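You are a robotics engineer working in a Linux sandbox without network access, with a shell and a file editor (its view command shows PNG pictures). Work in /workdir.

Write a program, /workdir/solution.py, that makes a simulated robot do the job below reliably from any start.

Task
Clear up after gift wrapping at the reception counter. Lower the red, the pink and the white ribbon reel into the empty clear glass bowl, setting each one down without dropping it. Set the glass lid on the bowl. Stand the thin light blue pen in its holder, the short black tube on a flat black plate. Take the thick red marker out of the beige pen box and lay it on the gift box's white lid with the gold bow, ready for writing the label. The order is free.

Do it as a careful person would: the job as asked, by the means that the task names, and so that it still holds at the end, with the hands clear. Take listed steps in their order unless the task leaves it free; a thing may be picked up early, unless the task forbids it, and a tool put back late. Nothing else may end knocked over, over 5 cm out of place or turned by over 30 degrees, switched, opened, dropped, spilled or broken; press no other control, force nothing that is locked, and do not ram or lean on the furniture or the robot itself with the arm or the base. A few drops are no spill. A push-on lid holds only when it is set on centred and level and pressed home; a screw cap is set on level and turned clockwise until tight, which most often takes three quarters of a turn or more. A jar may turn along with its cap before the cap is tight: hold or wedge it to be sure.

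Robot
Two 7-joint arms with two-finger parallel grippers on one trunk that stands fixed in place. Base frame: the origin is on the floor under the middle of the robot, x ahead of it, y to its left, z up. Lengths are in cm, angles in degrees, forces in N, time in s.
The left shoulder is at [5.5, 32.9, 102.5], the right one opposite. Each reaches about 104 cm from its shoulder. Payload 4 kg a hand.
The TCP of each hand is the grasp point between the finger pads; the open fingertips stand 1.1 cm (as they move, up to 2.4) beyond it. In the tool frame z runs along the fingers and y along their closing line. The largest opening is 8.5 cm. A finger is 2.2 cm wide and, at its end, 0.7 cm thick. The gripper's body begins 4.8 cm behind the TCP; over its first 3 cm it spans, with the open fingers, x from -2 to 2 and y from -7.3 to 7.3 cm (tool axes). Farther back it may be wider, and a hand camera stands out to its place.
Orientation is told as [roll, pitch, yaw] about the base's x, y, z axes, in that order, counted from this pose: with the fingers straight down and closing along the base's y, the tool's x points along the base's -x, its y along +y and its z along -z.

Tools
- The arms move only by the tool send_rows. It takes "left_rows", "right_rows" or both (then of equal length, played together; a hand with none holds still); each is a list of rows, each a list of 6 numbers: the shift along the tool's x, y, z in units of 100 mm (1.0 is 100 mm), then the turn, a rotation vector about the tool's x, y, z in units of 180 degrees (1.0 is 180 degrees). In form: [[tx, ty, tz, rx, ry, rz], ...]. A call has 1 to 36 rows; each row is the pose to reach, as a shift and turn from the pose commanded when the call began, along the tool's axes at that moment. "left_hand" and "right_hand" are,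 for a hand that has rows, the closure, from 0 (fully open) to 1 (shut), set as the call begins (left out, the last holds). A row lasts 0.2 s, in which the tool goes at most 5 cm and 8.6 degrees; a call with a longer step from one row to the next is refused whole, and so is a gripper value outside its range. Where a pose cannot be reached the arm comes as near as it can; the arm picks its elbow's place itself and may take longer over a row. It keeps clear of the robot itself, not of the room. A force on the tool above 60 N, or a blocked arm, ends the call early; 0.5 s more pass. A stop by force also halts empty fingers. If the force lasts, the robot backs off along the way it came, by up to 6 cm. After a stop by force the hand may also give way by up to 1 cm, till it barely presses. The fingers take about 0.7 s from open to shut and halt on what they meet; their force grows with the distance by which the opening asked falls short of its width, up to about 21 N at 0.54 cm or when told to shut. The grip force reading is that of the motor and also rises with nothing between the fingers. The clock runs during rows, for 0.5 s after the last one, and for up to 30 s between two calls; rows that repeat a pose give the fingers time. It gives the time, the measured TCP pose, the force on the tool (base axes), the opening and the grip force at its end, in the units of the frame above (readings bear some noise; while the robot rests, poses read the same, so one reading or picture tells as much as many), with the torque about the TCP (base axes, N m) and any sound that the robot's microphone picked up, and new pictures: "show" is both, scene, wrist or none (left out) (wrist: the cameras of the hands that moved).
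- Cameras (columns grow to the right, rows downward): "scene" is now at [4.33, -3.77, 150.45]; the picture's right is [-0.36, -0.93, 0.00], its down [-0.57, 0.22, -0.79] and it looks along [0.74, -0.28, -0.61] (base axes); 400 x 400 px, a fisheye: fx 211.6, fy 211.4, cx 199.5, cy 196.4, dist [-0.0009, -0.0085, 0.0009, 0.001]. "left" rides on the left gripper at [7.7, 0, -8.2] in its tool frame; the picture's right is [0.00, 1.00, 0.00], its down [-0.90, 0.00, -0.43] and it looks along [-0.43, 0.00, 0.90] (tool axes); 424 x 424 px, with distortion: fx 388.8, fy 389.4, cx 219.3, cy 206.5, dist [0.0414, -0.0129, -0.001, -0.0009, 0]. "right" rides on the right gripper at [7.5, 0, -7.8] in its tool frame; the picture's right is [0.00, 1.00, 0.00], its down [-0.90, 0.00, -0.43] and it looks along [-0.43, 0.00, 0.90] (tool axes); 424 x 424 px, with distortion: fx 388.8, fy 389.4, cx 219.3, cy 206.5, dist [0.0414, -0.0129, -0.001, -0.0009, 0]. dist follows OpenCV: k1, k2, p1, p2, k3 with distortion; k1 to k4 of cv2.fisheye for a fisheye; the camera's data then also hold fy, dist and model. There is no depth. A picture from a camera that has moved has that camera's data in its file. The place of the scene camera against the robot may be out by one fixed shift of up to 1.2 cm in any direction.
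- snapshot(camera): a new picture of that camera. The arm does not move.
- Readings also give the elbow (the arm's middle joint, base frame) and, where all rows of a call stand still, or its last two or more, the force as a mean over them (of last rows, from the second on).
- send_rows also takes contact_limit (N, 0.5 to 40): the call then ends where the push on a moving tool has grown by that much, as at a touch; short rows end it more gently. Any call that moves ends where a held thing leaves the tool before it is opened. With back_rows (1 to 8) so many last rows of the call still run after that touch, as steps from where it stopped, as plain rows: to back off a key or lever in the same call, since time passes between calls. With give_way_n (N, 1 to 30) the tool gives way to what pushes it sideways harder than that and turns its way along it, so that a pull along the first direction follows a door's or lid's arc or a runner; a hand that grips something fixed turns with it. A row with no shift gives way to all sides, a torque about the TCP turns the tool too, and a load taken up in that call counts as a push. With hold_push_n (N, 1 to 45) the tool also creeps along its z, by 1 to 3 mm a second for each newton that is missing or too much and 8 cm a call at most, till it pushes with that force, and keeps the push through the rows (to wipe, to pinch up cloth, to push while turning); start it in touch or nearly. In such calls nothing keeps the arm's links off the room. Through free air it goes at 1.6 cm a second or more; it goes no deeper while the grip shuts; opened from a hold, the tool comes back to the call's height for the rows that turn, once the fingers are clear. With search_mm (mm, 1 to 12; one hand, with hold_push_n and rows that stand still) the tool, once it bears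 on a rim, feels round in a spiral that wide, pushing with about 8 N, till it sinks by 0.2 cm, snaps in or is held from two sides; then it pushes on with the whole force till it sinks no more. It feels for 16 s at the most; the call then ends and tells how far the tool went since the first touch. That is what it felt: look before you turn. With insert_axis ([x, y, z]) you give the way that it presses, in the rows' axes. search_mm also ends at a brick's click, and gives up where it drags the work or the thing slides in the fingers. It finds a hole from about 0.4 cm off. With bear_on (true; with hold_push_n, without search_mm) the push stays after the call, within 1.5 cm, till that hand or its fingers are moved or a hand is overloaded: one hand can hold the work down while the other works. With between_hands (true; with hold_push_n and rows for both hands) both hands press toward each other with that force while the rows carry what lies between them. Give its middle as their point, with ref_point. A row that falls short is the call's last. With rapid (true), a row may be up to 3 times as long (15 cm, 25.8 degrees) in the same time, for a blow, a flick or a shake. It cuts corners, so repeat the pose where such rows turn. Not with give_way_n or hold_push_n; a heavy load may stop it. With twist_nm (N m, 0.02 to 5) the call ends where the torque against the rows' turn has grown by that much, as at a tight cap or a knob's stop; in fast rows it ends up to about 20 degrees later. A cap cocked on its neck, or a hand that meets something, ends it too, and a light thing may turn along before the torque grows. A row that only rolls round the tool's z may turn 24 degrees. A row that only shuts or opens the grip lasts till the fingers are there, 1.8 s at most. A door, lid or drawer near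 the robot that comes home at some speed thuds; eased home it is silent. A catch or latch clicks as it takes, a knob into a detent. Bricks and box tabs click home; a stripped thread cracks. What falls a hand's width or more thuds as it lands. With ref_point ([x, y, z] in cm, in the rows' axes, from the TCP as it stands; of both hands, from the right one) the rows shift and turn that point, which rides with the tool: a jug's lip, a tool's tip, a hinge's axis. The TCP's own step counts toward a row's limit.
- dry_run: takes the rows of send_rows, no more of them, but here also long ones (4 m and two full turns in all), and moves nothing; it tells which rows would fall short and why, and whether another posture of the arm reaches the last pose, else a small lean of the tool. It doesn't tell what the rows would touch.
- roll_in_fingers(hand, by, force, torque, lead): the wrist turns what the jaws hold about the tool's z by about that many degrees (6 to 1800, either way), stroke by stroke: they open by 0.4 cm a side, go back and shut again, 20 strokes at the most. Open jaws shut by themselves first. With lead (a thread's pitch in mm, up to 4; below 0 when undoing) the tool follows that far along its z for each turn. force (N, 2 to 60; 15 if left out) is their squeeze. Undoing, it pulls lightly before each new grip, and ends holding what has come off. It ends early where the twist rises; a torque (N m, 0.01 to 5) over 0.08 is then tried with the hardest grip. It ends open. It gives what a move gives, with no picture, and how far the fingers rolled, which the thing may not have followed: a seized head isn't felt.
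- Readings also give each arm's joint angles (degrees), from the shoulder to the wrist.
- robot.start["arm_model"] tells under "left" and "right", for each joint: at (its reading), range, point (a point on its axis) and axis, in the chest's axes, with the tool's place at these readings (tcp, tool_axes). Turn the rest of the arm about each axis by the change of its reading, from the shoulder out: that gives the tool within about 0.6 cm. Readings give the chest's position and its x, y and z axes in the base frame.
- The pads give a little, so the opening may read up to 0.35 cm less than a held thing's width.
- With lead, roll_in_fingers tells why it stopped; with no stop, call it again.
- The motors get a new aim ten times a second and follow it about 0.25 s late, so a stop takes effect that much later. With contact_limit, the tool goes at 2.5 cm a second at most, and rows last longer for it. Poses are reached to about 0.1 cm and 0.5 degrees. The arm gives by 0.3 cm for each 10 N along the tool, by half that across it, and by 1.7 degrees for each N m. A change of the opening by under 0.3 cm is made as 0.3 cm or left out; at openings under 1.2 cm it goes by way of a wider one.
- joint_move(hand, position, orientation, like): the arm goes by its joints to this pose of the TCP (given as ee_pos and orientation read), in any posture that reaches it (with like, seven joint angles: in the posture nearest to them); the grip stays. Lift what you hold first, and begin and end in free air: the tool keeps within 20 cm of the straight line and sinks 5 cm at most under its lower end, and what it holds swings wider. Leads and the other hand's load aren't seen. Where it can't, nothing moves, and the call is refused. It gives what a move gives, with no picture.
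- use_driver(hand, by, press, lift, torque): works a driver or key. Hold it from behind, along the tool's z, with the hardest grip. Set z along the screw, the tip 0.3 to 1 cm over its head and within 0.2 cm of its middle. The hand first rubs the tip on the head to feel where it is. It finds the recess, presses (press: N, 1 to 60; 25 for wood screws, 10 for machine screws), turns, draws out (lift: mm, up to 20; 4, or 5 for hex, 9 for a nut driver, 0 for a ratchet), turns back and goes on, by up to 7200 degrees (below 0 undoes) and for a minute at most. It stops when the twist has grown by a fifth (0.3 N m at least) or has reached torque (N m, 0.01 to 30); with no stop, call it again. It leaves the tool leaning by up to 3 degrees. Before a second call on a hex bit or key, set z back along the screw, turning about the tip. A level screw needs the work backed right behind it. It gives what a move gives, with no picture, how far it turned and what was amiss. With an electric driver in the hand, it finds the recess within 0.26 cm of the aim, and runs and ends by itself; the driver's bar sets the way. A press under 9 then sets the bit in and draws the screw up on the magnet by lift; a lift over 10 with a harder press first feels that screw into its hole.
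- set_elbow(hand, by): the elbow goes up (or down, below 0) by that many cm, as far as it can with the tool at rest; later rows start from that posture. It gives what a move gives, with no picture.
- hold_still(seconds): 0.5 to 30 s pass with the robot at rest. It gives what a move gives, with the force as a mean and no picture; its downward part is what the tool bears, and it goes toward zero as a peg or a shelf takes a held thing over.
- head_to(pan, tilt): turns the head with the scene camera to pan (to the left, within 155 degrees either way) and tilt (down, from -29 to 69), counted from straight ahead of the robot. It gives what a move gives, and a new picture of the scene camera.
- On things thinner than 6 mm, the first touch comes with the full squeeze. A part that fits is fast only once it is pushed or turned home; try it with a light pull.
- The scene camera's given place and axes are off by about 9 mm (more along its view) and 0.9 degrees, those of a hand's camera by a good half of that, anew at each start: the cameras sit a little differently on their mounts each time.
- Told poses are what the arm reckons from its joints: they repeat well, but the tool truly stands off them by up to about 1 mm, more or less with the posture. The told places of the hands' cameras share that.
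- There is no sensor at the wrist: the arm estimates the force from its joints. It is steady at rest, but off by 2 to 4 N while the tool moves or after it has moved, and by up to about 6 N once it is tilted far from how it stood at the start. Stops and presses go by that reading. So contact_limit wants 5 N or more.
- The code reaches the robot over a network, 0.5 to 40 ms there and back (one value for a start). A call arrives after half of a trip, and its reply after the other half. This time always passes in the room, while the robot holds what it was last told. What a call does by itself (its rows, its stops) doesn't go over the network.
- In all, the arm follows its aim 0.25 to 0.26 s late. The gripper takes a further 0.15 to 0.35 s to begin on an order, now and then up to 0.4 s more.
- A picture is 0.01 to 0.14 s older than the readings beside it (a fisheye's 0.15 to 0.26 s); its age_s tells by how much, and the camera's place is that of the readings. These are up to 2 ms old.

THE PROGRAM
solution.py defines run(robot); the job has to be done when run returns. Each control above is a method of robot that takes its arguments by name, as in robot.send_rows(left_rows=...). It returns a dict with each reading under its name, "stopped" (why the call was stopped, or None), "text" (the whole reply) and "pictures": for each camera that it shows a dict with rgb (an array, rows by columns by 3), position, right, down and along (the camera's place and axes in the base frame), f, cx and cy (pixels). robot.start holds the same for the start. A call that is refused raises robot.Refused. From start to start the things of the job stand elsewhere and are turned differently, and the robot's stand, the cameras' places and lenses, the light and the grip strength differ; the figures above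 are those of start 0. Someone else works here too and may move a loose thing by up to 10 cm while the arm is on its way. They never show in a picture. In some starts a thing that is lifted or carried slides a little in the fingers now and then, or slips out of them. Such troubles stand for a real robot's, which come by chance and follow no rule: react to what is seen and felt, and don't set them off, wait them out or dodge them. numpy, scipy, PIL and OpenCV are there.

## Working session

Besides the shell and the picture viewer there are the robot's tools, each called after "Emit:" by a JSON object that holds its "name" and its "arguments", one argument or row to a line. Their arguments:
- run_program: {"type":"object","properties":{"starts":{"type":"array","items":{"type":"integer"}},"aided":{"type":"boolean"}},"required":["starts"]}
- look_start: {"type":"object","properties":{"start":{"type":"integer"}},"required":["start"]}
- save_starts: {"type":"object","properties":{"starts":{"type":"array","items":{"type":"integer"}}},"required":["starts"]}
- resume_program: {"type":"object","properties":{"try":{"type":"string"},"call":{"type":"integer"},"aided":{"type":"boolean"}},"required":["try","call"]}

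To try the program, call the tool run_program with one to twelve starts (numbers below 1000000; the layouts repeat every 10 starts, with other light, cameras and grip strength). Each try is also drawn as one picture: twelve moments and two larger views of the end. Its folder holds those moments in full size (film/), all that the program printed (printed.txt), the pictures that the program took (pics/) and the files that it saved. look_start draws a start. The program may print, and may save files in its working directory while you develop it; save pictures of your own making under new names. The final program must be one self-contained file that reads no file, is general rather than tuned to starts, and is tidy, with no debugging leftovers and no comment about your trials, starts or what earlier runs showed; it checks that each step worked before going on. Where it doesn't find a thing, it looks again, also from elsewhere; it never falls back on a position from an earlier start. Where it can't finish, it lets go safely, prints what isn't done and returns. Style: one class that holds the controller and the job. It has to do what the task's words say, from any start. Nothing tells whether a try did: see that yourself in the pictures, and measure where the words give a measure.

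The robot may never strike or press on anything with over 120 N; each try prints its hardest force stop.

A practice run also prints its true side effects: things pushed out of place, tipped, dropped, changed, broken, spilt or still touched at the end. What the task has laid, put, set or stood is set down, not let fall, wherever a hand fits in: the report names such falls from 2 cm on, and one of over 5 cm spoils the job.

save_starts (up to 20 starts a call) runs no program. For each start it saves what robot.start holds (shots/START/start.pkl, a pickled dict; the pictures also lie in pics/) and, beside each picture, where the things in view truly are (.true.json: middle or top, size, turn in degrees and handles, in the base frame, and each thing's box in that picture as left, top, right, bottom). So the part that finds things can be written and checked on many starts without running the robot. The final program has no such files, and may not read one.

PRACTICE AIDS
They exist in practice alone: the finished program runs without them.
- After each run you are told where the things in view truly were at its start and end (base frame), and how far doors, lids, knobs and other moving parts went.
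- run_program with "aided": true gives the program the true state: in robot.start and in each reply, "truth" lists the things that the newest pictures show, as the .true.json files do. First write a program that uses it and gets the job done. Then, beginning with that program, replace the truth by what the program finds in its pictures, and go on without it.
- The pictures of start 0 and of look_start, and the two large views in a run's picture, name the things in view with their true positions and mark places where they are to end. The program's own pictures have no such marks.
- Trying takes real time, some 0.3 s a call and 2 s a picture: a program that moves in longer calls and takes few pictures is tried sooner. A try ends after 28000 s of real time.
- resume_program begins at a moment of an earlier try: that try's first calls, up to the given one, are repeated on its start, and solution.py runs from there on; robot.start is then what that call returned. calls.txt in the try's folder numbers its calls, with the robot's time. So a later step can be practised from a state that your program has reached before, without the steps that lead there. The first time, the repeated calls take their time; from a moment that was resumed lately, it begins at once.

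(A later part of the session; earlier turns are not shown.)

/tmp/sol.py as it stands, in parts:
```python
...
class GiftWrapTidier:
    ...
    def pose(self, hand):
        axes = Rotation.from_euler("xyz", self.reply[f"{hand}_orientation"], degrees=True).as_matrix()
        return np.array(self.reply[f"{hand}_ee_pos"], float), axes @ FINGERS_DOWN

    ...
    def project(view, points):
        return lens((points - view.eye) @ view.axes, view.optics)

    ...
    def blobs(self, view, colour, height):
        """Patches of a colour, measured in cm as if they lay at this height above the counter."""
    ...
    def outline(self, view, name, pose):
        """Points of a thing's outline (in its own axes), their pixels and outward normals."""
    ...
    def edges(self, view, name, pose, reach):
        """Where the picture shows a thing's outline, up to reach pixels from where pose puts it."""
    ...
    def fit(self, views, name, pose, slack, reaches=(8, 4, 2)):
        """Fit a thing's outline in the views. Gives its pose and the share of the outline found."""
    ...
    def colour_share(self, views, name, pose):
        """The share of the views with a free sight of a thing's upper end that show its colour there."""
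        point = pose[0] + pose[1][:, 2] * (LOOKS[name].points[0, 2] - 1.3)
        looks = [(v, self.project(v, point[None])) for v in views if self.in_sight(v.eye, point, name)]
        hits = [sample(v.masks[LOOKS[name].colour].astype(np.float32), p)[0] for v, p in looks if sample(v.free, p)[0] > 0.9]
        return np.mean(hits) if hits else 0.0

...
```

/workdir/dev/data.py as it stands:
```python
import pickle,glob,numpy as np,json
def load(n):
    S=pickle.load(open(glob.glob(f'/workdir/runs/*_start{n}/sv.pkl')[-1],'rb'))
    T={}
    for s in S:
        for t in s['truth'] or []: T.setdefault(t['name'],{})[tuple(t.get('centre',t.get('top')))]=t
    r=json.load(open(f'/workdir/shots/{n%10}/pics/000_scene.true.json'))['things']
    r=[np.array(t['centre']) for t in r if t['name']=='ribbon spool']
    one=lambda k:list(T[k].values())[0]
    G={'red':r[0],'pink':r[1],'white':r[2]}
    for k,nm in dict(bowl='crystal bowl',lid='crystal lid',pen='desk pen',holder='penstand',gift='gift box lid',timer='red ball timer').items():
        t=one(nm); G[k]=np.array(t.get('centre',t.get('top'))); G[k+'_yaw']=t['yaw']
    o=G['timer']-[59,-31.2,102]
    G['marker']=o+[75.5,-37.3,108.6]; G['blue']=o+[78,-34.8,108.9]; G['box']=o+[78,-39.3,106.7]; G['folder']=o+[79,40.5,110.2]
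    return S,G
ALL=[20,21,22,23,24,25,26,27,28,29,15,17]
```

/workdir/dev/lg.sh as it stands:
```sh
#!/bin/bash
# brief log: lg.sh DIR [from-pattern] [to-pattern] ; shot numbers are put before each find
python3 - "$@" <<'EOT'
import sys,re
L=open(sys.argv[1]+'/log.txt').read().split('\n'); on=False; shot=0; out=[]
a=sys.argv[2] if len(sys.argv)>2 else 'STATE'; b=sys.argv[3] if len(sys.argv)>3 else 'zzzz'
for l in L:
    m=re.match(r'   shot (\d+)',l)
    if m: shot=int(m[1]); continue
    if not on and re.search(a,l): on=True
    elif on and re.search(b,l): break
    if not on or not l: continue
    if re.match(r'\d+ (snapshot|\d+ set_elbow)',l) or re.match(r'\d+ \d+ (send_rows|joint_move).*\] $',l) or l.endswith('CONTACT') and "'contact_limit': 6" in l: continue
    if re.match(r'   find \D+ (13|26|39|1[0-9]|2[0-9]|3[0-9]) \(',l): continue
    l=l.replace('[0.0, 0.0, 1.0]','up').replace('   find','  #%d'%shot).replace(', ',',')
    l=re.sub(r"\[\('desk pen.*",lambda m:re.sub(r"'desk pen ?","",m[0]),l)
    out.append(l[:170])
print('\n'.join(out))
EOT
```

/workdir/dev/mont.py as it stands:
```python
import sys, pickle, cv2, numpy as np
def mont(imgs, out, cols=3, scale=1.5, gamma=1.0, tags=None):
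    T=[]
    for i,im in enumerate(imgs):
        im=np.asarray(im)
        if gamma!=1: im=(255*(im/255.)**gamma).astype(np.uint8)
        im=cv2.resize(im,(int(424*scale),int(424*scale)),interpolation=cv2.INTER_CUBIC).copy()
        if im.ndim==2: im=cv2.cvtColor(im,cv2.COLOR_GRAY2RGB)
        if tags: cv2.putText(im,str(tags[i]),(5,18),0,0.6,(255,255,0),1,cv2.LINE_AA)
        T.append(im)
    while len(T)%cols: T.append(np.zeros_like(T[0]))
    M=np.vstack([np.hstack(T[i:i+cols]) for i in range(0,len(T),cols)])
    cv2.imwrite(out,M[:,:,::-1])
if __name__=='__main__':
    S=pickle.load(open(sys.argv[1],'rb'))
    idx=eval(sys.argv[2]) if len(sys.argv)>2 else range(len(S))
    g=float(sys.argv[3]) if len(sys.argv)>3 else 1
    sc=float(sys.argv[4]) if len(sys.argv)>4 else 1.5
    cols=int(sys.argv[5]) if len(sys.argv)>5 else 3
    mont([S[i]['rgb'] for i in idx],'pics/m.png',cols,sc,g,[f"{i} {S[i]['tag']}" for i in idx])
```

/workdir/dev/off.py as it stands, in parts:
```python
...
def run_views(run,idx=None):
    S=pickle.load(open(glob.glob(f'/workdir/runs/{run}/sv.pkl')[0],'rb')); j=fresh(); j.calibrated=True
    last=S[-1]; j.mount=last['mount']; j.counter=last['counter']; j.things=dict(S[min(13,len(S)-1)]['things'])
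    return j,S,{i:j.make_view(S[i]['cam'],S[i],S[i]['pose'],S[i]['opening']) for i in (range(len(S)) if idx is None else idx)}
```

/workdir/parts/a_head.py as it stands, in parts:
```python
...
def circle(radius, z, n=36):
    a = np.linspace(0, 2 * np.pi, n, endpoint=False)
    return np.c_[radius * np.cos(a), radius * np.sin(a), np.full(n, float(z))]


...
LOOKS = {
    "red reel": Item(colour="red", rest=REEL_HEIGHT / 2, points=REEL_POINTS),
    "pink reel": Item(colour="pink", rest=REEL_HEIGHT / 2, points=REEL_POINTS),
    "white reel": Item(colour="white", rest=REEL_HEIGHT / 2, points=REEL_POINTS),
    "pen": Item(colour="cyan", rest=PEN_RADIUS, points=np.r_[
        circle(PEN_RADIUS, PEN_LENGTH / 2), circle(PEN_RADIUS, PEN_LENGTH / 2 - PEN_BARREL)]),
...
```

```bash
cd /workdir; dev/lg.sh runs/013_start38 'STATE 32' 'nowhere' | head -120; ls runs/013_start38/pics | wc -l
```

```text
STATE 32
PLAN red reel right final (az0 t25 s0) -> (az-15 t25 s0) [75.4,-12.8,102.0] e 1.23 0.59 8s
  #13 red reel 1 ([59.48,-12.89,101.48],up) [1.0]
   grip 3.43
  #14 bowl 1 ([71.88,-11.47,100.18],up) [0.44]
   touch 0.06
  #15 red reel 1 ([75.48,-12.77,101.98],up) [1.0]
STATE 47
PLAN pink reel right final (az-25 t35 s-0) -> (az60 t35 s0) [74.8,-7.4,102.0] e 1.23 0.57 3s
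  #16 pink reel 1 ([60.94,-21.89,101.48],up) [0.97]
   grip 3.53
   elbow 11.2 4.3
  #17 bowl 1 ([71.93,-11.5,100.18],up) [0.43]
   touch 0.06
  #18 pink reel 1 ([74.81,-7.33,101.98],up) [0.83]
STATE 65
PLAN white reel left RELAY (az55 t30 s0) -> (az-75 t30 s0) [63.0,7.5,101.5] e 1.23 0.59 4s
  #19 white reel 1 ([71.42,24.71,101.48],up) [1.0]
   grip 3.53
   elbow 13.0 4.9
   touch 0.04
  #20 white reel 1 ([63.0,7.45,101.48],up) [1.0]
MISHAP white reel RuntimeError: no grasp takes the white reel to its place ['plan','plan']
PLAN white reel right final (az40 t15 s-0) -> (az0 t15 s0) [70.6,-11.5,102.0] e 0.66 0.51 2s
  #34 white reel 1 ([63.01,7.67,101.48],up) [1.0]
   grip 3.43
   elbow 7.9 4.3
  #35 bowl 1 ([71.92,-11.49,100.18],up) [0.31]
   touch 0.07
  #36 white reel 1 ([70.6,-11.48,101.98],up) [0.89]
STATE 131
PLAN marker right final (az15 t55 s-0) -> (az45 t35 s-180) [68.5,-46.3,109.1] e 0.67 0.72 0s
  #37 marker 1 ([80.52,-37.17,108.55],up) [0.0,6.0]
   grip 1.8
  #38 gift box 1 ([68.41,-46.35,105.48],up) [0.64]
   touch -0.3
  #40 marker 2 ([68.29,-46.27,108.79],[-0.7,-0.71,0.0]) [5.0,33.0]
STATE 150
PLAN pen left RELAY (az-90 t30 s-180) -> (az60 t30 s-180) [65.5,20.0,100.7] e 1.14 1.29 1s
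  #41 pen 1 ([62.85,-4.62,100.68],[-0.0,1.0,0.0]) [1.0,10.0]
   touch -0.4
   grip 1.01
   touch -0.27
  #43 pen 2 ([65.24,20.36,100.68],[-0.5,-0.87,0.0]) [4.0,21.0]
PLAN pen right final (az60 t30 s-180) -> (az45 t60 s-0) [81.5,-26.1,110.1] e 1.14 1.29 1s
  #44 pen 1 ([65.08,20.34,100.68],[-0.5,-0.87,0.0]) [1.0,10.5]
   touch -0.36
   grip 1.01
   elbow 28.3 5.2
  #46 pen 2 None [0.0,15.7]
MISHAP pen RuntimeError: the pen is not seen in the fingers ['put_down','start_pen','aim_pen','sight_pen','sight_pen']
   elbow 16.3 14.2
  #48 holder 2 ([81.51,-26.26,104.98],up) [1.0,0.88]
   elbow 7.8 7.9
  #50 pen 2 None [0.0,16.56]
MISHAP pen RuntimeError: the pen is not seen in the fingers ['put_down','start_pen','aim_pen','sight_pen','sight_pen']
   touch 1.36
   elbow 26.6 7.0
  #63 pen 13 None [0.0,0.0]
  #70 pen 20 None [0.0,0.0]
  #83 pen 33 None [0.0,0.0]
1136
```

```bash
cd /workdir; python3 dev/mont.py runs/013_start38/sv.pkl '[44,45,46,49,50,51]' 0.7 1 3; grep -n -A60 'touch -0.36' runs/013_start38/log.txt | cut -c1-230 | head -90
```

```text
298:   touch -0.36
299-182 460 send_rows {'right_rows': 2} [61.72, 14.47, 102.77] F [-0.3, 1.0, -0.2] op 3.17 j [34.0, 41.0, -3.0, 57.0, -12.0, 54.0, -151.0] 
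300-183 462 send_rows {'right_rows': 3, 'right_hand': 1.0} [61.72, 14.46, 102.78] F [-0.3, 1.1, -0.3] op 1.01 j [34.0, 41.0, -3.0, 57.0, -12.0, 54.0, -151.0] 
301-   grip 1.01
302-184 463 send_rows {'right_rows': 3} [61.69, 14.41, 104.82] F [0.3, 0.1, -1.2] op 1.01 j [34.0, 41.0, -2.0, 54.0, -12.0, 58.0, -152.0] 
303-185 466 send_rows {'right_rows': 10} [60.67, 12.74, 109.74] F [-0.7, 0.0, -1.7] op 1.01 j [18.0, 29.0, -20.0, 82.0, -29.0, 26.0, -129.0] 
304-186 474 send_rows {'right_rows': 36} [71.57, -10.29, 118.02] F [-1.4, 1.1, -1.4] op 1.01 j [-38.0, 44.0, -73.0, 85.0, -2.0, 18.0, -29.0] 
305-187 481 send_rows {'right_rows': 30} [79.9, -27.66, 124.25] F [-2.7, -0.3, -0.2] op 1.01 j [-47.0, 68.0, -100.0, 68.0, 32.0, 32.0, 38.0] 
306-188 486 set_elbow {'hand': 'right', 'by': np.float64(17.78660655847844)} [79.9, -27.63, 124.29] F [-1.4, 1.0, 1.1] op 1.01 j [-28.0, 37.0, -20.0, 69.0, -79.0, 53.0, 102.0] 
307-   elbow 28.3 5.2
308-189 488 send_rows {'right_rows': 10} [79.95, -27.7, 121.73] F [-1.4, 0.3, -0.4] op 1.01 j [-16.0, 37.0, -5.0, 51.0, -52.0, 63.0, 70.0] 
309-190 489 send_rows {'left_rows': 3, 'left_hand': 0.0} [41.97, 42.0, 131.98] F [0.5, 3.0, -0.1] op 8.52 j [-6.0, -13.0, 7.0, 77.0, -1.0, 81.0, 4.0] 
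310-191 495 send_rows {'left_rows': 24} [74.03, -11.53, 120.07] F [1.4, 1.6, -0.1] op 8.52 j [19.0, 36.0, -17.0, 57.0, -10.0, 30.0, -46.0] 
311-192 snapshot {'camera': 'left'}
312-   shot 45
313-193 496 send_rows {'left_rows': 3} [70.91, -8.47, 122.66] F [1.4, 1.9, -0.6] op 8.52 j [15.0, 30.0, -20.0, 64.0, -12.0, 30.0, -45.0] 
314-194 500 send_rows {'left_rows': 15} [62.59, -26.08, 121.55] F [1.3, 2.1, -0.8] op 8.52 j [76.0, 55.0, 40.0, 35.0, 36.0, 58.0, -72.0] 
315-195 501 send_rows {'left_rows': 3} [64.54, -26.05, 119.11] F [0.6, 1.8, -0.3] op 8.52 j [75.0, 57.0, 40.0, 36.0, 36.0, 56.0, -74.0] 
316-196 snapshot {'camera': 'left'}
317-   shot 46
318-   find pen 2 None [0.0, 15.7]
319-MISHAP pen RuntimeError: the pen is not seen in the fingers ['put_down', 'start_pen', 'aim_pen', 'sight_pen', 'sight_pen']
320-197 502 send_rows {'left_rows': 3, 'left_hand': 0.0} [64.5, -26.06, 119.14] F [0.5, 1.7, -0.3] op 8.52 j [75.0, 57.0, 40.0, 36.0, 36.0, 56.0, -74.0] 
321-198 504 send_rows {'left_rows': 8} [66.55, -17.47, 124.01] F [-0.2, 2.0, 0.6] op 8.52 j [46.0, 30.0, 2.0, 59.0, 22.0, 33.0, -26.0] 
322-199 snapshot {'camera': 'left'}
323-   shot 47
324-200 507 send_rows {'left_rows': 11} [75.85, -5.22, 118.8] F [-0.7, 2.0, -1.6] op 8.52 j [-11.0, 64.0, -75.0, 46.0, 0.0, 47.0, 63.0] 
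325-201 511 set_elbow {'hand': 'left', 'by': np.float64(8.463952673208908)} [75.91, -5.15, 118.82] F [1.3, 4.2, -0.9] op 8.52 j [-10.0, 60.0, -65.0, 46.0, -13.0, 48.0, 69.0] 
326-   elbow 16.3 14.2
327-202 snapshot {'camera': 'left'}
328-   shot 48
329-   find holder 2 ([81.51, -26.26, 104.98], [0.0, 0.0, 1.0]) [1.0, 0.88]
330-203 516 send_rows {'left_rows': 23} [42.14, 42.12, 131.92] F [0.4, 1.4, 0.7] op 8.52 j [-67.0, -14.0, -29.0, 76.0, -22.0, 84.0, 23.0] 
331-204 517 set_elbow {'hand': 'left', 'by': 1.0} [42.14, 42.09, 131.91] F [0.5, 1.2, 0.7] op 8.52 j [-67.0, -14.0, -29.0, 76.0, -22.0, 84.0, 23.0] 
332-   elbow 7.8 7.9
333-205 520 joint_move {'hand': 'left', 'position': 3, 'orientation': 3, 'like': 7} [41.95, 42.0, 131.95] F [0.1, 2.0, 0.1] op 8.52 j [-5.0, -13.0, 8.0, 77.0, -0.0, 81.0, 3.0] 
334-206 521 send_rows {'right_rows': 2} [79.9, -27.9, 121.69] F [-1.8, -0.1, -0.4] op 1.01 j [-16.0, 37.0, -5.0, 51.0, -51.0, 64.0, 70.0] 
335-207 522 send_rows {'left_rows': 3, 'left_hand': 0.0} [41.94, 42.0, 131.97] F [0.2, 2.0, 0.1] op 8.52 j [-6.0, -13.0, 8.0, 77.0, -0.0, 81.0, 3.0] 
336-208 528 send_rows {'left_rows': 24} [73.77, -11.85, 120.07] F [1.0, 3.7, -0.3] op 8.52 j [20.0, 36.0, -16.0, 57.0, -11.0, 30.0, -47.0] 
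337-209 snapshot {'camera': 'left'}
338-   shot 49
339-210 529 send_rows {'left_rows': 3} [70.76, -8.73, 122.51] F [1.3, 2.8, -1.0] op 8.52 j [17.0, 29.0, -18.0, 64.0, -13.0, 31.0, -45.0] 
340-211 533 send_rows {'left_rows': 15} [62.44, -26.19, 121.66] F [1.8, 2.3, -1.1] op 8.52 j [77.0, 54.0, 41.0, 36.0, 35.0, 57.0, -72.0] 
341-212 534 send_rows {'left_rows': 3} [64.34, -26.28, 119.1] F [1.7, 1.9, -0.8] op 8.52 j [75.0, 57.0, 41.0, 36.0, 35.0, 56.0, -74.0] 
342-213 snapshot {'camera': 'left'}
343-   shot 50
344-   find pen 2 None [0.0, 16.56]
345-MISHAP pen RuntimeError: the pen is not seen in the fingers ['put_down', 'start_pen', 'aim_pen', 'sight_pen', 'sight_pen']
346-214 536 send_rows {'right_rows': 27, 'contact_limit': 6.0} [79.87, -27.92, 120.6] F [-1.7, 0.1, -0.1] op 1.01 j [-17.0, 37.0, -6.0, 53.0, -52.0, 62.0, 72.0] stopped in row 7 (right hand): CONTACT
347-215 537 send_rows {'right_rows': 24, 'contact_limit': 6.0} [79.76, -27.85, 120.6] F [-1.2, 0.6, 0.8] op 1.01 j [-17.0, 37.0, -6.0, 53.0, -52.0, 62.0, 72.0] stopped in row 4 (right hand): CONTACT
348-   touch 1.36
349-216 539 send_rows {'right_rows': 3, 'right_hand': 0.7647058823529411} [79.82, -27.91, 120.62] F [-1.4, 0.8, 0.0] op 1.97 j [-17.0, 37.0, -6.0, 53.0, -52.0, 62.0, 72.0] 
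350-217 543 send_rows {'right_rows': 17, 'contact_limit': 14.0} [74.96, -32.83, 124.73] F [-1.0, 0.6, -1.0] op 1.97 j [-24.0, 32.0, -6.0, 55.0, -52.0, 69.0, 73.0] 
351-218 544 send_rows {'right_rows': 2, 'contact_limit': 14.0} [74.98, -32.8, 124.61] F [-0.6, 0.3, -0.7] op 1.97 j [-24.0, 32.0, -6.0, 55.0, -52.0, 69.0, 73.0] 
352-219 545 send_rows {'right_rows': 4} [69.15, -38.36, 127.19] F [-0.7, 0.0, -0.8] op 1.97 j [-32.0, 28.0, -7.0, 57.0, -54.0, 78.0, 76.0] 
353-220 549 send_rows {'right_rows': 14} [42.05, -41.94, 132.02] F [-0.8, -1.2, 1.4] op 1.97 j [-27.0, -12.0, -6.0, 76.0, -7.0, 82.0, 10.0] 
354-221 550 send_rows {'left_rows': 2, 'contact_limit': 14.0} [64.34, -26.27, 119.1] F [2.2, 0.7, -0.7] op 8.52 j [75.0, 57.0, 41.0, 36.0, 35.0, 55.0, -74.0] 
355-222 556 send_rows {'left_rows': 28} [42.0, 42.03, 132.0] F [0.7, 0.8, 0.2] op 8.52 j [86.0, -32.0, 38.0, 77.0, 50.0, 100.0, -37.0] 
356-223 559 set_elbow {'hand': 'left', 'by': np.float64(5.3788397506608305)} [42.04, 42.0, 132.02] F [-0.3, -0.1, -0.3] op 8.52 j [21.0, -15.0, 23.0, 77.0, 10.0, 82.0, -5.0] 
357-   elbow 26.6 7.0
358-224 560 send_rows {'right_rows': 3, 'right_hand': 0.0} [42.04, -41.94, 131.97] F [-0.9, -1.4, 1.4] op 8.52 j [-27.0, -12.0, -6.0, 76.0, -7.0, 82.0, 10.0] 
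```

View /workdir/pics/m.png

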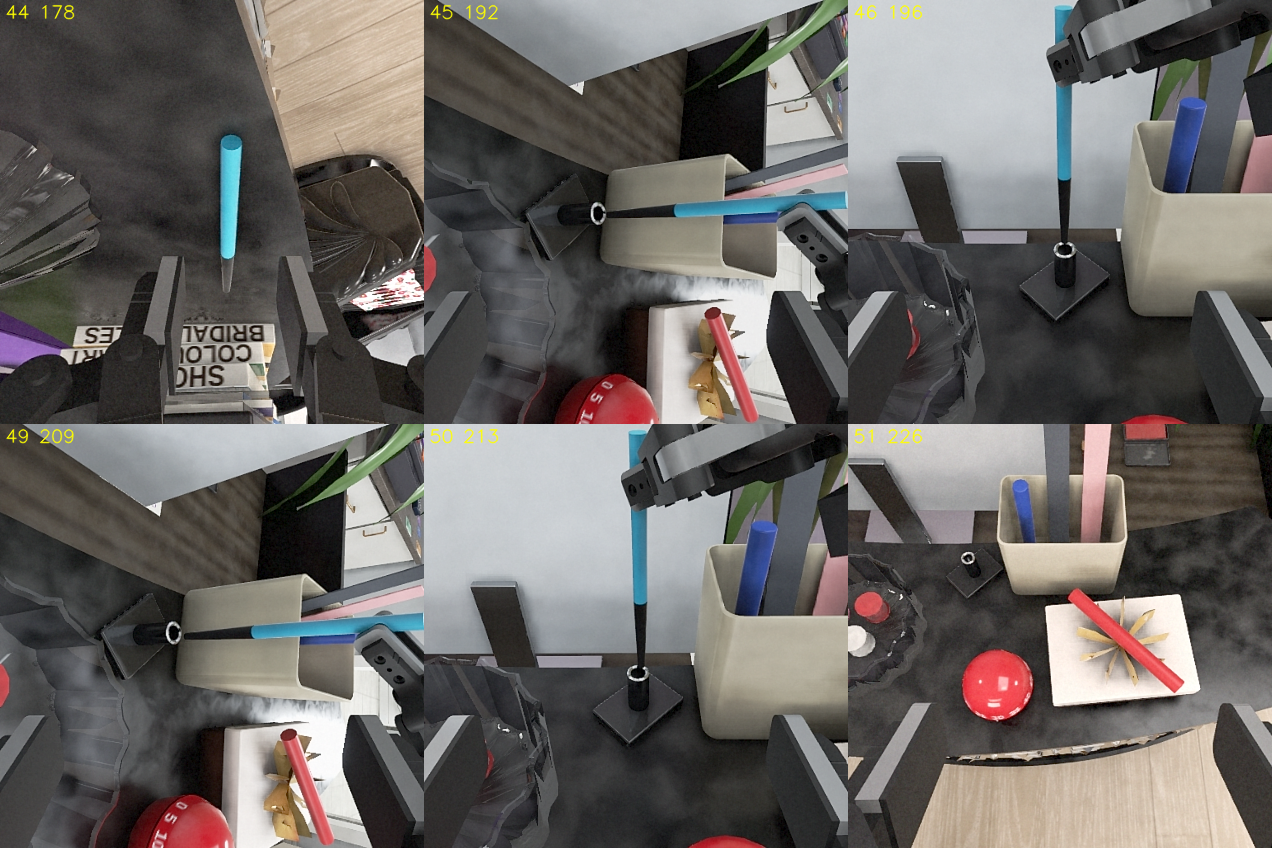

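```bash
cd /workdir; dev/lg.sh runs/013_start35 'STATE' | head -120
```

```text
STATE 32
PLAN red reel right final (az0 t30 s0) -> (az-45 t30 s-0) [69.8,-14.0,101.9] e 1.23 1.00 5s
  #13 red reel 1 ([53.42,-9.0,101.42],up) [1.0]
   grip 3.54
  #14 bowl 1 ([66.89,-11.54,100.12],up) [0.44]
   touch 0.04
  #15 red reel 1 ([69.76,-14.07,101.92],up) [1.0]
STATE 48
PLAN pink reel right RELAY (az50 t15 s0) -> (az90 t15 s0) [55.5,-20.0,101.4] e 0.22 0.24 7s
   elbow 11.9 4.3
  #16 pink reel 1 ([68.56,-24.45,101.42],up) [0.92]
   grip 3.43
   touch 0.06
  #17 pink reel 1 ([55.46,-20.02,101.42],up) [0.83]
PLAN pink reel right final (az65 t10 s0) -> (az0 t10 s0) [65.7,-11.5,101.9] e 1.24 0.92 3s
  #18 pink reel 1 None [0.5]
  #20 pink reel 2 ([55.38,-20.07,101.42],up) [0.63]
PLAN pink reel right final (az65 t10 s0) -> (az0 t10 s0) [65.7,-11.5,101.9] e 1.24 0.92 4s
  #21 pink reel 1 None [0.5]
  #23 pink reel 2 ([55.37,-20.08,101.42],up) [0.63]
PLAN pink reel right final (az65 t10 s0) -> (az0 t10 s0) [65.7,-11.5,101.9] e 1.24 0.92 4s
  #24 pink reel 1 None [0.5]
  #26 pink reel 2 ([55.39,-20.05,101.42],up) [0.66]
PLAN pink reel right final (az65 t10 s0) -> (az0 t10 s0) [65.7,-11.5,101.9] e 1.24 0.92 4s
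   elbow 11.6 4.9
  #27 pink reel 1 None [0.5]
  #29 pink reel 2 ([55.38,-20.09,101.42],up) [0.63]
PLAN pink reel right final (az65 t10 s0) -> (az0 t10 s0) [65.7,-11.5,101.9] e 1.24 0.92 3s
   elbow 13.2 5.4
  #30 pink reel 1 ([55.45,-20.04,101.42],up) [0.64]
   grip 3.54
  #31 bowl 1 None [0.1]
  #33 bowl 2 ([66.97,-11.54,100.12],up) [0.24]
  #33 red reel 2 ([69.72,-14.06,101.92],up) [1.1]
  #34 bowl 1 None [0.11]
  #36 bowl 2 ([66.97,-11.54,100.12],up) [0.25]
  #36 red reel 2 ([69.72,-14.05,101.92],up) [1.04]
  #37 bowl 1 None [0.11]
  #39 bowl 2 ([66.93,-11.55,100.12],up) [0.24]
  #39 red reel 2 ([69.72,-14.03,101.92],up) [1.06]
  #40 bowl 1 None [0.11]
  #42 bowl 2 ([66.92,-11.59,100.12],up) [0.25]
  #42 red reel 2 ([69.71,-14.08,101.92],up) [1.09]
MISHAP pink reel RuntimeError: the bowl does not stay in its place ['put_down','carry']
MISHAP pink reel NoneType: None []
   touch 0.07
  #43 pink reel 1 ([62.98,-22.37,101.42],up) [0.72]
   elbow 8.7 2.9
STATE 150
PLAN white reel left RELAY (az50 t30 s0) -> (az0 t30 s0) [55.5,-20.0,101.4] e 0.75 0.82 6s
  #44 white reel 1 ([73.75,21.56,101.42],up) [1.0]
   grip 3.43
   touch 0.02
  #45 white reel 1 ([55.58,-20.1,101.42],up) [1.0]
MISHAP white reel RuntimeError: no grasp takes the white reel to its place ['plan','plan']
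PLAN white reel right final (az65 t10 s0) -> (az0 t10 s0) [65.7,-11.6,101.9] e 1.24 0.92 4s
  #59 white reel 1 ([55.54,-19.99,101.42],up) [0.89]
   grip 3.54
  #60 bowl 1 ([66.92,-11.43,100.12],up) [0.27]
   touch 0.01
  #61 white reel 1 None [0.5]
  #63 white reel 2 ([65.58,-11.64,101.92],up) [0.92]
STATE 217
PLAN marker right final (az15 t60 s-0) -> (az-30 t30 s-180) [63.4,-46.4,109.0] e 0.65 0.70 1s
  #64 marker 1 ([75.42,-37.28,108.69],up) [0.0,6.5]
   grip 1.8
  #65 gift box 1 ([63.34,-46.22,105.42],up) [0.69]
   touch -0.07
  #67 marker 2 ([63.4,-46.32,108.84],[-0.87,0.5,-0.0]) [5.0,33.0]
STATE 236
PLAN pen left final (az-90 t20 s-180) -> (az-60 t70 s-0) [75.6,-27.0,110.1] e 1.15 1.30 1s
  #68 pen 1 ([57.83,-5.16,100.62],[-0.0,1.0,0.0]) [1.0,9.58]
   touch -0.34
   grip 0.99
   elbow 12.6 4.6
   elbow 10.3 6.0
  #70 pen 2 ([75.5,-27.01,115.19],[-0.0,0.01,1.0]) [0.0,15.04]
   sight [75.53,-27.0,115.17] 0.07 tilt 0.1 [(',[75.5,-27.0,115.3],180),(stand',[75.7,-27.0,102.4],0)]
  #70 holder 2 ([75.64,-27.01,104.92],up) [1.01,0.92]
   touch None
   touch -0.25
  #72 pen 2 ([75.48,-26.93,109.85],[0.01,0.01,1.0]) [0.0,17.95]
   sight [75.47,-26.93,109.89] 0.19 tilt 0.2 [(',[75.4,-26.9,110.0],180),(stand',[75.6,-26.9,102.4],0)]
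   elbow 15.3 4.4
  #74 pen 2 ([76.4,-27.47,109.93],[0.14,-0.08,0.99]) [1.0,21.0]
   elbow 21.8 6.9
  #76 bowl 2 ([66.89,-11.73,100.12],up) [0.33]
  #76 red reel 2 ([69.71,-14.14,101.92],up) [1.1]
  #76 pink reel 2 ([62.92,-22.55,101.42],up) [0.64]
  #76 white reel 2 ([65.59,-11.63,101.92],up) [1.02]
   elbow 7.4 4.5
  #78 pen 2 ([76.38,-27.49,109.87],[0.13,-0.08,0.99]) [1.0,21.0]
  #80 marker 2 ([63.39,-46.31,108.91],[-0.87,0.5,0.01]) [3.0,33.0]
  #80 gift box 2 ([63.15,-46.62,105.42],up) [0.85]
STATE 294
STATE 294
PLAN pink reel right final (az50 t15 s0) -> (az60 t15 s-0) [68.8,-8.4,101.9] e 0.49 0.51 1s
  #81 pink reel 1 ([63.02,-22.38,101.42],up) [0.94]
   grip 3.43
  #82 bowl 1 ([66.93,-11.6,100.12],up) [0.42]
   touch 0.0
  #83 pink reel 1 ([68.7,-8.46,101.92],up) [0.83]
STATE 309
STATE 309
STATE 309
   elbow 7.6 1.1
  #85 bowl 2 ([66.93,-11.57,100.12],up) [0.39]
  #85 red reel 2 ([69.72,-14.06,101.92],up) [0.95]
  #85 pink reel 2 ([68.59,-8.52,101.92],up) [0.63]
  #85 white reel 2 ([65.6,-11.56,101.92],up) [0.93]
STATE 315
PLAN lid right final (az10 t40 s0) -> (az0 t40 s0) [66.9,-11.6,107.6] e 1.30 1.47 1s
  #86 lid 1 ([73.09,9.03,100.12],up) [0.35,0.07]
   grip 3.03
   elbow 9.4 4.6
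   elbow 20.5 7.2
  #88 bowl 2 ([66.97,-11.69,100.12],up) [0.25]
   touch 0.05
  #90 lid 2 ([66.93,-11.33,107.62],up) [0.13,0.06,0.27,0.1]
  #92 pen 2 ([76.36,-27.46,109.86],[0.14,-0.07,0.99]) [1.0,21.0]
```

```bash
cd /workdir; dev/lg.sh runs/013_start31 'STATE' | head -120
```

```text
STATE 32
PLAN red reel right final (az0 t25 s0) -> (az-15 t25 s0) [74.4,-12.4,101.9] e 1.23 0.59 5s
  #13 red reel 1 ([53.65,-12.47,101.43],up) [1.0]
   grip 3.54
  #14 bowl 1 ([70.85,-11.0,100.13],up) [0.42]
   touch 0.06
  #15 red reel 1 ([74.49,-12.47,101.93],up) [1.0]
STATE 48
PLAN pink reel right final (az-70 t35 s-0) -> (az60 t35 s0) [73.8,-7.0,101.9] e 1.23 0.57 4s
  #16 pink reel 1 ([55.99,-21.97,101.43],up) [0.94]
   grip 0.0
  #18 pink reel 2 ([63.86,-24.47,101.43],up) [1.02]
PLAN pink reel right final (az-80 t15 s-0) -> (az0 t15 s0) [69.6,-11.0,101.9] e 0.49 0.50 2s
  #19 pink reel 1 ([63.85,-24.49,101.43],up) [0.94]
   grip 3.54
  #20 bowl 1 ([70.93,-11.05,100.13],up) [0.36]
   touch 0.04
  #21 pink reel 1 ([69.5,-10.98,101.93],up) [0.89]
STATE 77
PLAN white reel right final (az0 t35 s0) -> (az75 t35 s-0) [72.5,-6.3,101.9] e 1.24 0.73 3s
  #22 white reel 1 ([56.4,10.93,101.43],up) [1.0]
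   grip 3.43
  #23 bowl 1 ([70.85,-11.08,100.13],up) [0.31]
   touch 0.05
  #24 white reel 1 None [0.5]
  #26 white reel 2 ([72.38,-6.35,101.93],up) [0.98]
STATE 98
PLAN marker right final (az15 t60 s-0) -> (az-30 t30 s-180) [63.5,-46.4,109.0] e 0.71 0.77 1s
  #27 marker 1 ([75.49,-37.32,108.62],up) [0.0,6.0]
   grip 1.8
  #28 gift box 1 ([62.75,-46.28,105.43],up) [0.72]
  #30 gift box 2 ([63.5,-46.47,105.43],up) [0.85]
  #31 gift box 1 ([63.38,-46.27,105.43],up) [0.74]
   touch 0.0
  #33 marker 2 ([63.48,-46.37,108.99],[-0.71,0.7,0.0]) [5.0,33.0]
STATE 125
PLAN pen left final (az-90 t20 s180) -> (az-15 t70 s-0) [71.0,-26.5,110.0] e 1.21 1.37 0s
  #34 pen 1 None [1.0,5.59]
  #36 pen 2 ([57.94,-5.02,100.63],[0.0,1.0,0.0]) [5.0,20.96]
PLAN pen left final (az-90 t20 s180) -> (az-15 t70 s-0) [71.0,-26.5,110.0] e 1.15 1.30 0s
  #37 pen 1 None [1.0,5.09]
  #39 pen 2 ([57.83,-5.02,100.63],[0.0,1.0,0.0]) [5.0,21.0]
PLAN pen left final (az-90 t20 s-180) -> (az-15 t70 s-0) [71.0,-26.5,110.0] e 1.15 1.30 0s
  #40 pen 1 None [1.0,5.5]
  #42 pen 2 ([57.88,-5.01,100.63],[-0.0,1.0,0.0]) [5.0,20.99]
PLAN pen left final (az-90 t20 s180) -> (az-15 t70 s-0) [71.0,-26.5,110.0] e 1.15 1.30 0s
  #43 pen 1 None [1.0,5.0]
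  #45 pen 2 ([57.86,-5.04,100.63],[0.0,1.0,0.0]) [5.0,21.0]
PLAN pen left final (az-90 t20 s-180) -> (az-15 t70 s-0) [71.0,-26.5,110.0] e 1.15 1.30 0s
  #46 pen 1 None [1.0,5.48]
  #48 pen 2 ([57.86,-5.04,100.63],[0.0,1.0,0.0]) [5.0,19.45]
PLAN pen left final (az-90 t20 s-180) -> (az-15 t70 s-0) [71.0,-26.5,110.0] e 1.15 1.30 0s
  #49 pen 1 None [1.0,5.58]
   elbow 7.1 4.9
  #51 pen 2 ([57.84,-5.03,100.63],[0.0,1.0,0.0]) [5.0,20.87]
   elbow 11.7 7.5
  #53 bowl 2 ([70.88,-11.11,100.13],up) [0.35]
  #53 red reel 2 ([74.49,-12.45,101.93],up) [1.07]
  #53 pink reel 2 ([69.4,-11.04,101.93],up) [1.1]
  #53 white reel 2 ([72.34,-6.33,101.93],up) [1.09]
STATE 182
PLAN lid right final (az10 t40 s0) -> (az0 t40 s0) [70.9,-11.1,107.6] e 1.30 1.47 1s
  #54 lid 1 ([73.09,9.14,100.13],up) [0.33,0.07]
   grip 3.03
   elbow 8.7 5.3
   elbow 11.6 5.5
   elbow 26.7 7.1
  #56 bowl 2 None [0.23]
  #58 bowl 2 ([70.92,-11.15,100.13],up) [0.25]
   elbow 8.3 2.0
   elbow 27.9 6.9
  #60 bowl 2 None [0.23]
  #62 bowl 2 ([70.95,-11.02,100.13],up) [0.25]
   elbow 8.0 8.0
   elbow 9.1 4.4
   elbow 11.4 4.8
   elbow 25.9 8.5
  #64 bowl 2 ([70.74,-11.06,100.13],up) [0.23]
   touch 0.16
  #66 lid 2 None [0.17,0.04,0.31,0.07]
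   elbow 8.8 3.0
  #81 pen 2 ([57.88,-4.95,100.63],[0.0,1.0,0.0]) [5.0,18.17]
   elbow 9.8 5.0
   elbow 16.2 9.2
  #83 marker 2 ([63.5,-46.37,108.87],[-0.71,0.71,-0.0]) [5.0,31.67]
  #83 gift box 2 ([63.5,-46.37,105.43],up) [0.86]
STATE 287
STATE 287
STATE 287
STATE 287
STATE 287
PLAN pen left final (az-90 t30 s180) -> (az-60 t60 s0) [71.0,-26.5,110.1] e 1.14 0.95 0s
  #84 pen 1 ([57.97,-4.96,100.63],[-0.0,1.0,0.0]) [1.0,7.31]
   touch -0.33
   grip 0.99
   elbow 8.7 4.1
   elbow 21.7 7.7
   elbow 8.1 2.8
  #86 pen 2 None [0.0,15.0]
MISHAP pen RuntimeError: the pen is not seen in the fingers ['put_down','start_pen','aim_pen','sight_pen','sight_pen']
   elbow 9.7 6.0
   elbow 7.7 4.5
  #88 holder 2 ([71.02,-26.58,104.93],up) [1.11,0.92]
   elbow 22.5 3.7
  #90 pen 2 ([71.03,-26.5,114.81],[0.01,0.02,1.0]) [0.0,18.39]
   sight [71.02,-26.63,114.86] 0.15 tilt 0.9 [(',[71.0,-26.4,114.9],180),(stand',[71.0,-26.5,102.4],0)]
  #90 holder 2 ([71.03,-26.62,104.93],up) [0.93,0.82]
   touch None
   touch -0.14
  #92 pen 2 ([71.05,-26.38,109.9],[-0.01,0.04,1.0]) [0.0,19.38]
   sight [71.05,-26.55,109.98] 0.1 tilt 0.4 [(',[71.0,-26.3,110.0],179),(stand',[71.0,-26.4,102.4],0)]
   elbow 16.2 6.8
   elbow 7.9 4.6
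  #94 pen 2 ([71.14,-26.4,109.88],[0.0,-0.01,1.0]) [1.0,21.0]
STATE 344
  #96 pen 2 ([71.11,-26.34,109.87],[0.01,-0.01,1.0]) [1.0,21.0]
  #98 marker 2 ([63.52,-46.34,108.8],[-0.71,0.71,-0.0]) [5.0,32.62]
  #98 gift box 2 ([63.45,-46.36,105.43],up) [0.88]
END real 1361s sim 794s calls 358 shots 99
```

```bash
cd /workdir; python3 dev/mont.py runs/013_start35/sv.pkl '[18,19,20,31,32,33,60,61]' 0.7 0.9 4; cp pics/m.png pics/m1.png; python3 dev/mont.py runs/013_start31/sv.pkl '[24,28,34,54,55,56,65,66]' 0.7 0.9 4
```

```text
(no output)
```

View /workdir/pics/m1.png

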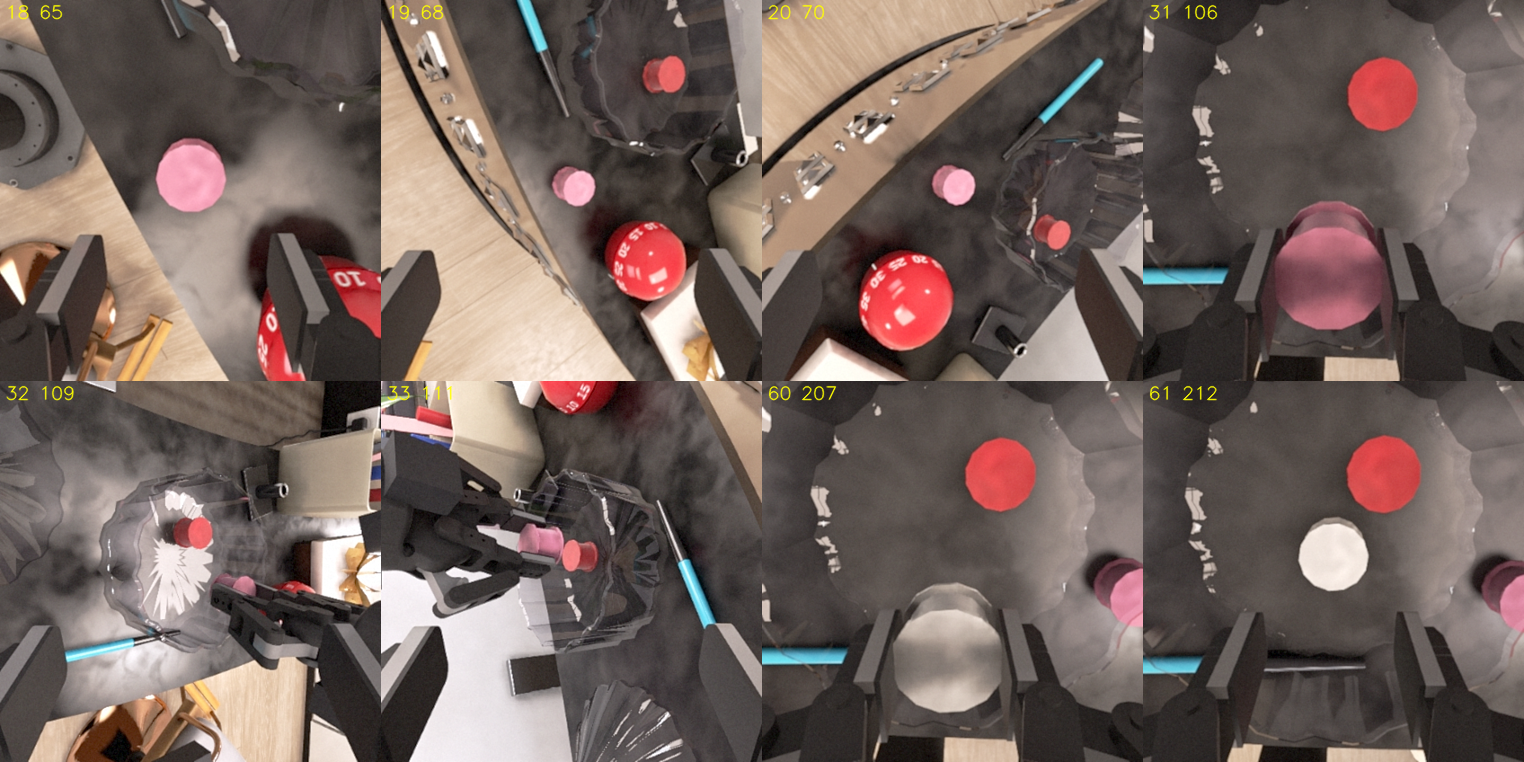

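View /workdir/pics/m.png

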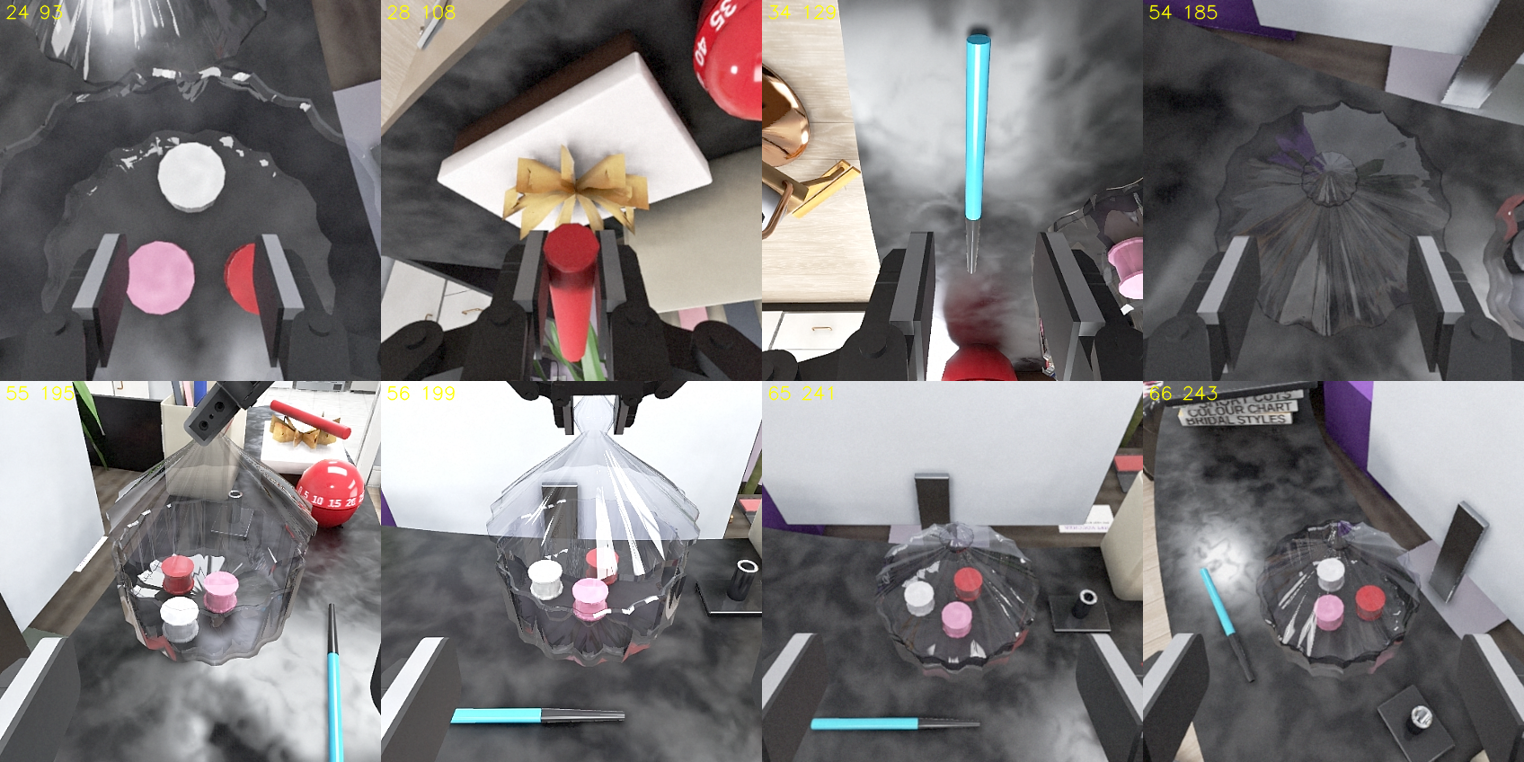

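```bash
cd /workdir; cat dev/mont.py | head -30; cat > dev/t7.py <<'EOF'
from off import *
ims=[]
for run,i,name in [('013_start35',18,'pink reel'),('013_start35',19,'pink reel'),('013_start35',61,'white reel'),('013_start31',24,'white reel'),('013_start31',34,'pen')]:
    j,S,V=run_views(run,[i]); v=V[i]; j.things=dict(S[i]['things']); pose=j.things[name]
    col=LOOKS[name].colour
    print(run,i,name,[(round(b.width,1),round(b.length,1),round(b.solidity,2),b.cut) for b in j.blobs(v,col,1.3) if np.linalg.norm(b.point-pose[0])<5])
    p,share=j.fit([v],name,pose,[1,1,0,0,0,0],(5,2)); print('  fit',p[0],share,j.colour_share([v],name,p))
    m=j.edges(v,name,p,2); print('  ',m.tried,len(m.own),np.round(m.offsets,1))
    im=v.rgb.copy(); mk=v.masks[col]; im[mk]=im[mk]*0.5+[0,127,0]
    for q in j.outline(v,name,p)[1]: cv2.circle(im,tuple(int(round(a)) for a in q),1,(255,255,0),-1)
    c=j.project(v,p[0][None])[0].astype(int).clip(100,323); ims.append(cv2.resize(im[c[1]-100:c[1]+100,c[0]-100:c[0]+100],None,fx=1.5,fy=1.5))
cv2.imwrite('/workdir/pics/m.png',np.hstack(ims)[...,::-1])
EOF
cd dev; python3 t7.py
```

```text
import sys, pickle, cv2, numpy as np
def mont(imgs, out, cols=3, scale=1.5, gamma=1.0, tags=None):
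    T=[]
    for i,im in enumerate(imgs):
        im=np.asarray(im)
        if gamma!=1: im=(255*(im/255.)**gamma).astype(np.uint8)
        im=cv2.resize(im,(int(424*scale),int(424*scale)),interpolation=cv2.INTER_CUBIC).copy()
        if im.ndim==2: im=cv2.cvtColor(im,cv2.COLOR_GRAY2RGB)
        if tags: cv2.putText(im,str(tags[i]),(5,18),0,0.6,(255,255,0),1,cv2.LINE_AA)
        T.append(im)
    while len(T)%cols: T.append(np.zeros_like(T[0]))
    M=np.vstack([np.hstack(T[i:i+cols]) for i in range(0,len(T),cols)])
    cv2.imwrite(out,M[:,:,::-1])
if __name__=='__main__':
    S=pickle.load(open(sys.argv[1],'rb'))
    idx=eval(sys.argv[2]) if len(sys.argv)>2 else range(len(S))
    g=float(sys.argv[3]) if len(sys.argv)>3 else 1
    sc=float(sys.argv[4]) if len(sys.argv)>4 else 1.5
    cols=int(sys.argv[5]) if len(sys.argv)>5 else 3
    mont([S[i]['rgb'] for i in idx],'pics/m.png',cols,sc,g,[f"{i} {S[i]['tag']}" for i in idx])
013_start35 18 pink reel [(np.float64(3.7), np.float64(3.8), 0.98, np.False_)]
  fit [ 55.51 -19.97 101.42] 0.6388888888888888 1.0
   36 23 [-0.1 -0.5 -0.6  0.1 -0.5  0.3 -0.1 -0.1  0.3 -0.2  0.2  0.1 -0.3  0.4 -0.5 -0.1 -0.4 -0.7  0.  -0.8 -0.7 -0.5 -1. ]
013_start35 19 pink reel [(np.float64(3.4), np.float64(3.8), 0.98, np.False_)]
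  fit [ 55.37 -20.02 101.42] 0.5555555555555556 1.0
   36 20 [ 0.2 -0.2 -0.   0.1 -0.1  0.3 -0.1 -0.   0.2 -0.   0.   0.  -0.2 -0.1 -0.2  0.2 -0.2  0.   0.  -0.3]
013_start35 61 white reel [(np.float64(3.9), np.float64(4.0), 0.98, np.False_)]
  fit [ 65.75 -11.57 101.92] 0.6944444444444444 1.0
   36 25 [-0.2 -0.2  0.1 -0.4  0.1 -0.2 -0.2  0.3 -0.1  0.2 -0.2 -0.4  0.4 -0.4 -0.1 -0.3 -0.6  0.2 -0.4 -0.4 -0.3 -1.  -0.3 -0.5  0.1]
013_start31 24 white reel [(np.float64(0.6), np.float64(0.8), 0.75, np.False_), (np.float64(0.5), np.float64(1.0), 0.66, np.False_), (np.float64(4.0), np.float64(4.0), 0.95, np.False_), (np.float64(0.6), np.float64(0.7), 0.96, np.False_)]
  fit [ 72.3   -6.37 101.93] 0.75 1.0
   36 27 [-0.9 -0.6 -1.3 -0.5 -1.2 -0.8 -0.6 -0.9 -0.2 -0.9 -0.5 -0.2 -0.5  0.2 -0.6 -0.6 -0.  -0.3 -0.1 -0.5 -0.3  0.1 -0.8 -0.3 -0.7 -0.7 -0.2]
013_start31 34 pen []
  fit [ 57.91  -4.95 100.86] 0.59375 0.0
   96 90 [-1.7 -1.8 -2.1 -1.9 -2.  -1.8 -1.9 -1.6 -1.5 -1.5 -1.5 -1.4 -1.6 -1.3 -1.6 -1.4 -1.4 -1.7 -1.4 -1.6 -1.3 -1.  -0.9 -0.8 -0.6 -0.6 -0.6 -0.5 -0.3 -0.3 -0.8 -0.9 -1.4 -1.8 -1.9 -2.2 -2.2 -2.2 -2.1 -1.9 -1.6 -1.4 -0.9
 -0.9 -0.9 -0.8 -0.6 -0.6 -0.6 -0.9 -0.9 -1.  -1.3 -1.5 -1.4 -1.5 -1.7 -1.6 -1.6 -1.6 -1.5 -1.5 -1.5 -1.4 -1.4 -1.4 -1.4 -1.3 -1.2 -1.2 -1.2 -1.1 -1.9 -1.7 -1.4 -0.8 -0.   0.1  0.  -0.   0.1  0.1  0.1  0.   0.1 -0.1
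 -0.2 -1.2 -1.6 -1.8][ WARN:0@0.840] global loadsave.cpp:1063 imwrite_ Unsupported depth image for selected encoder is fallbacked to CV_8U.
```

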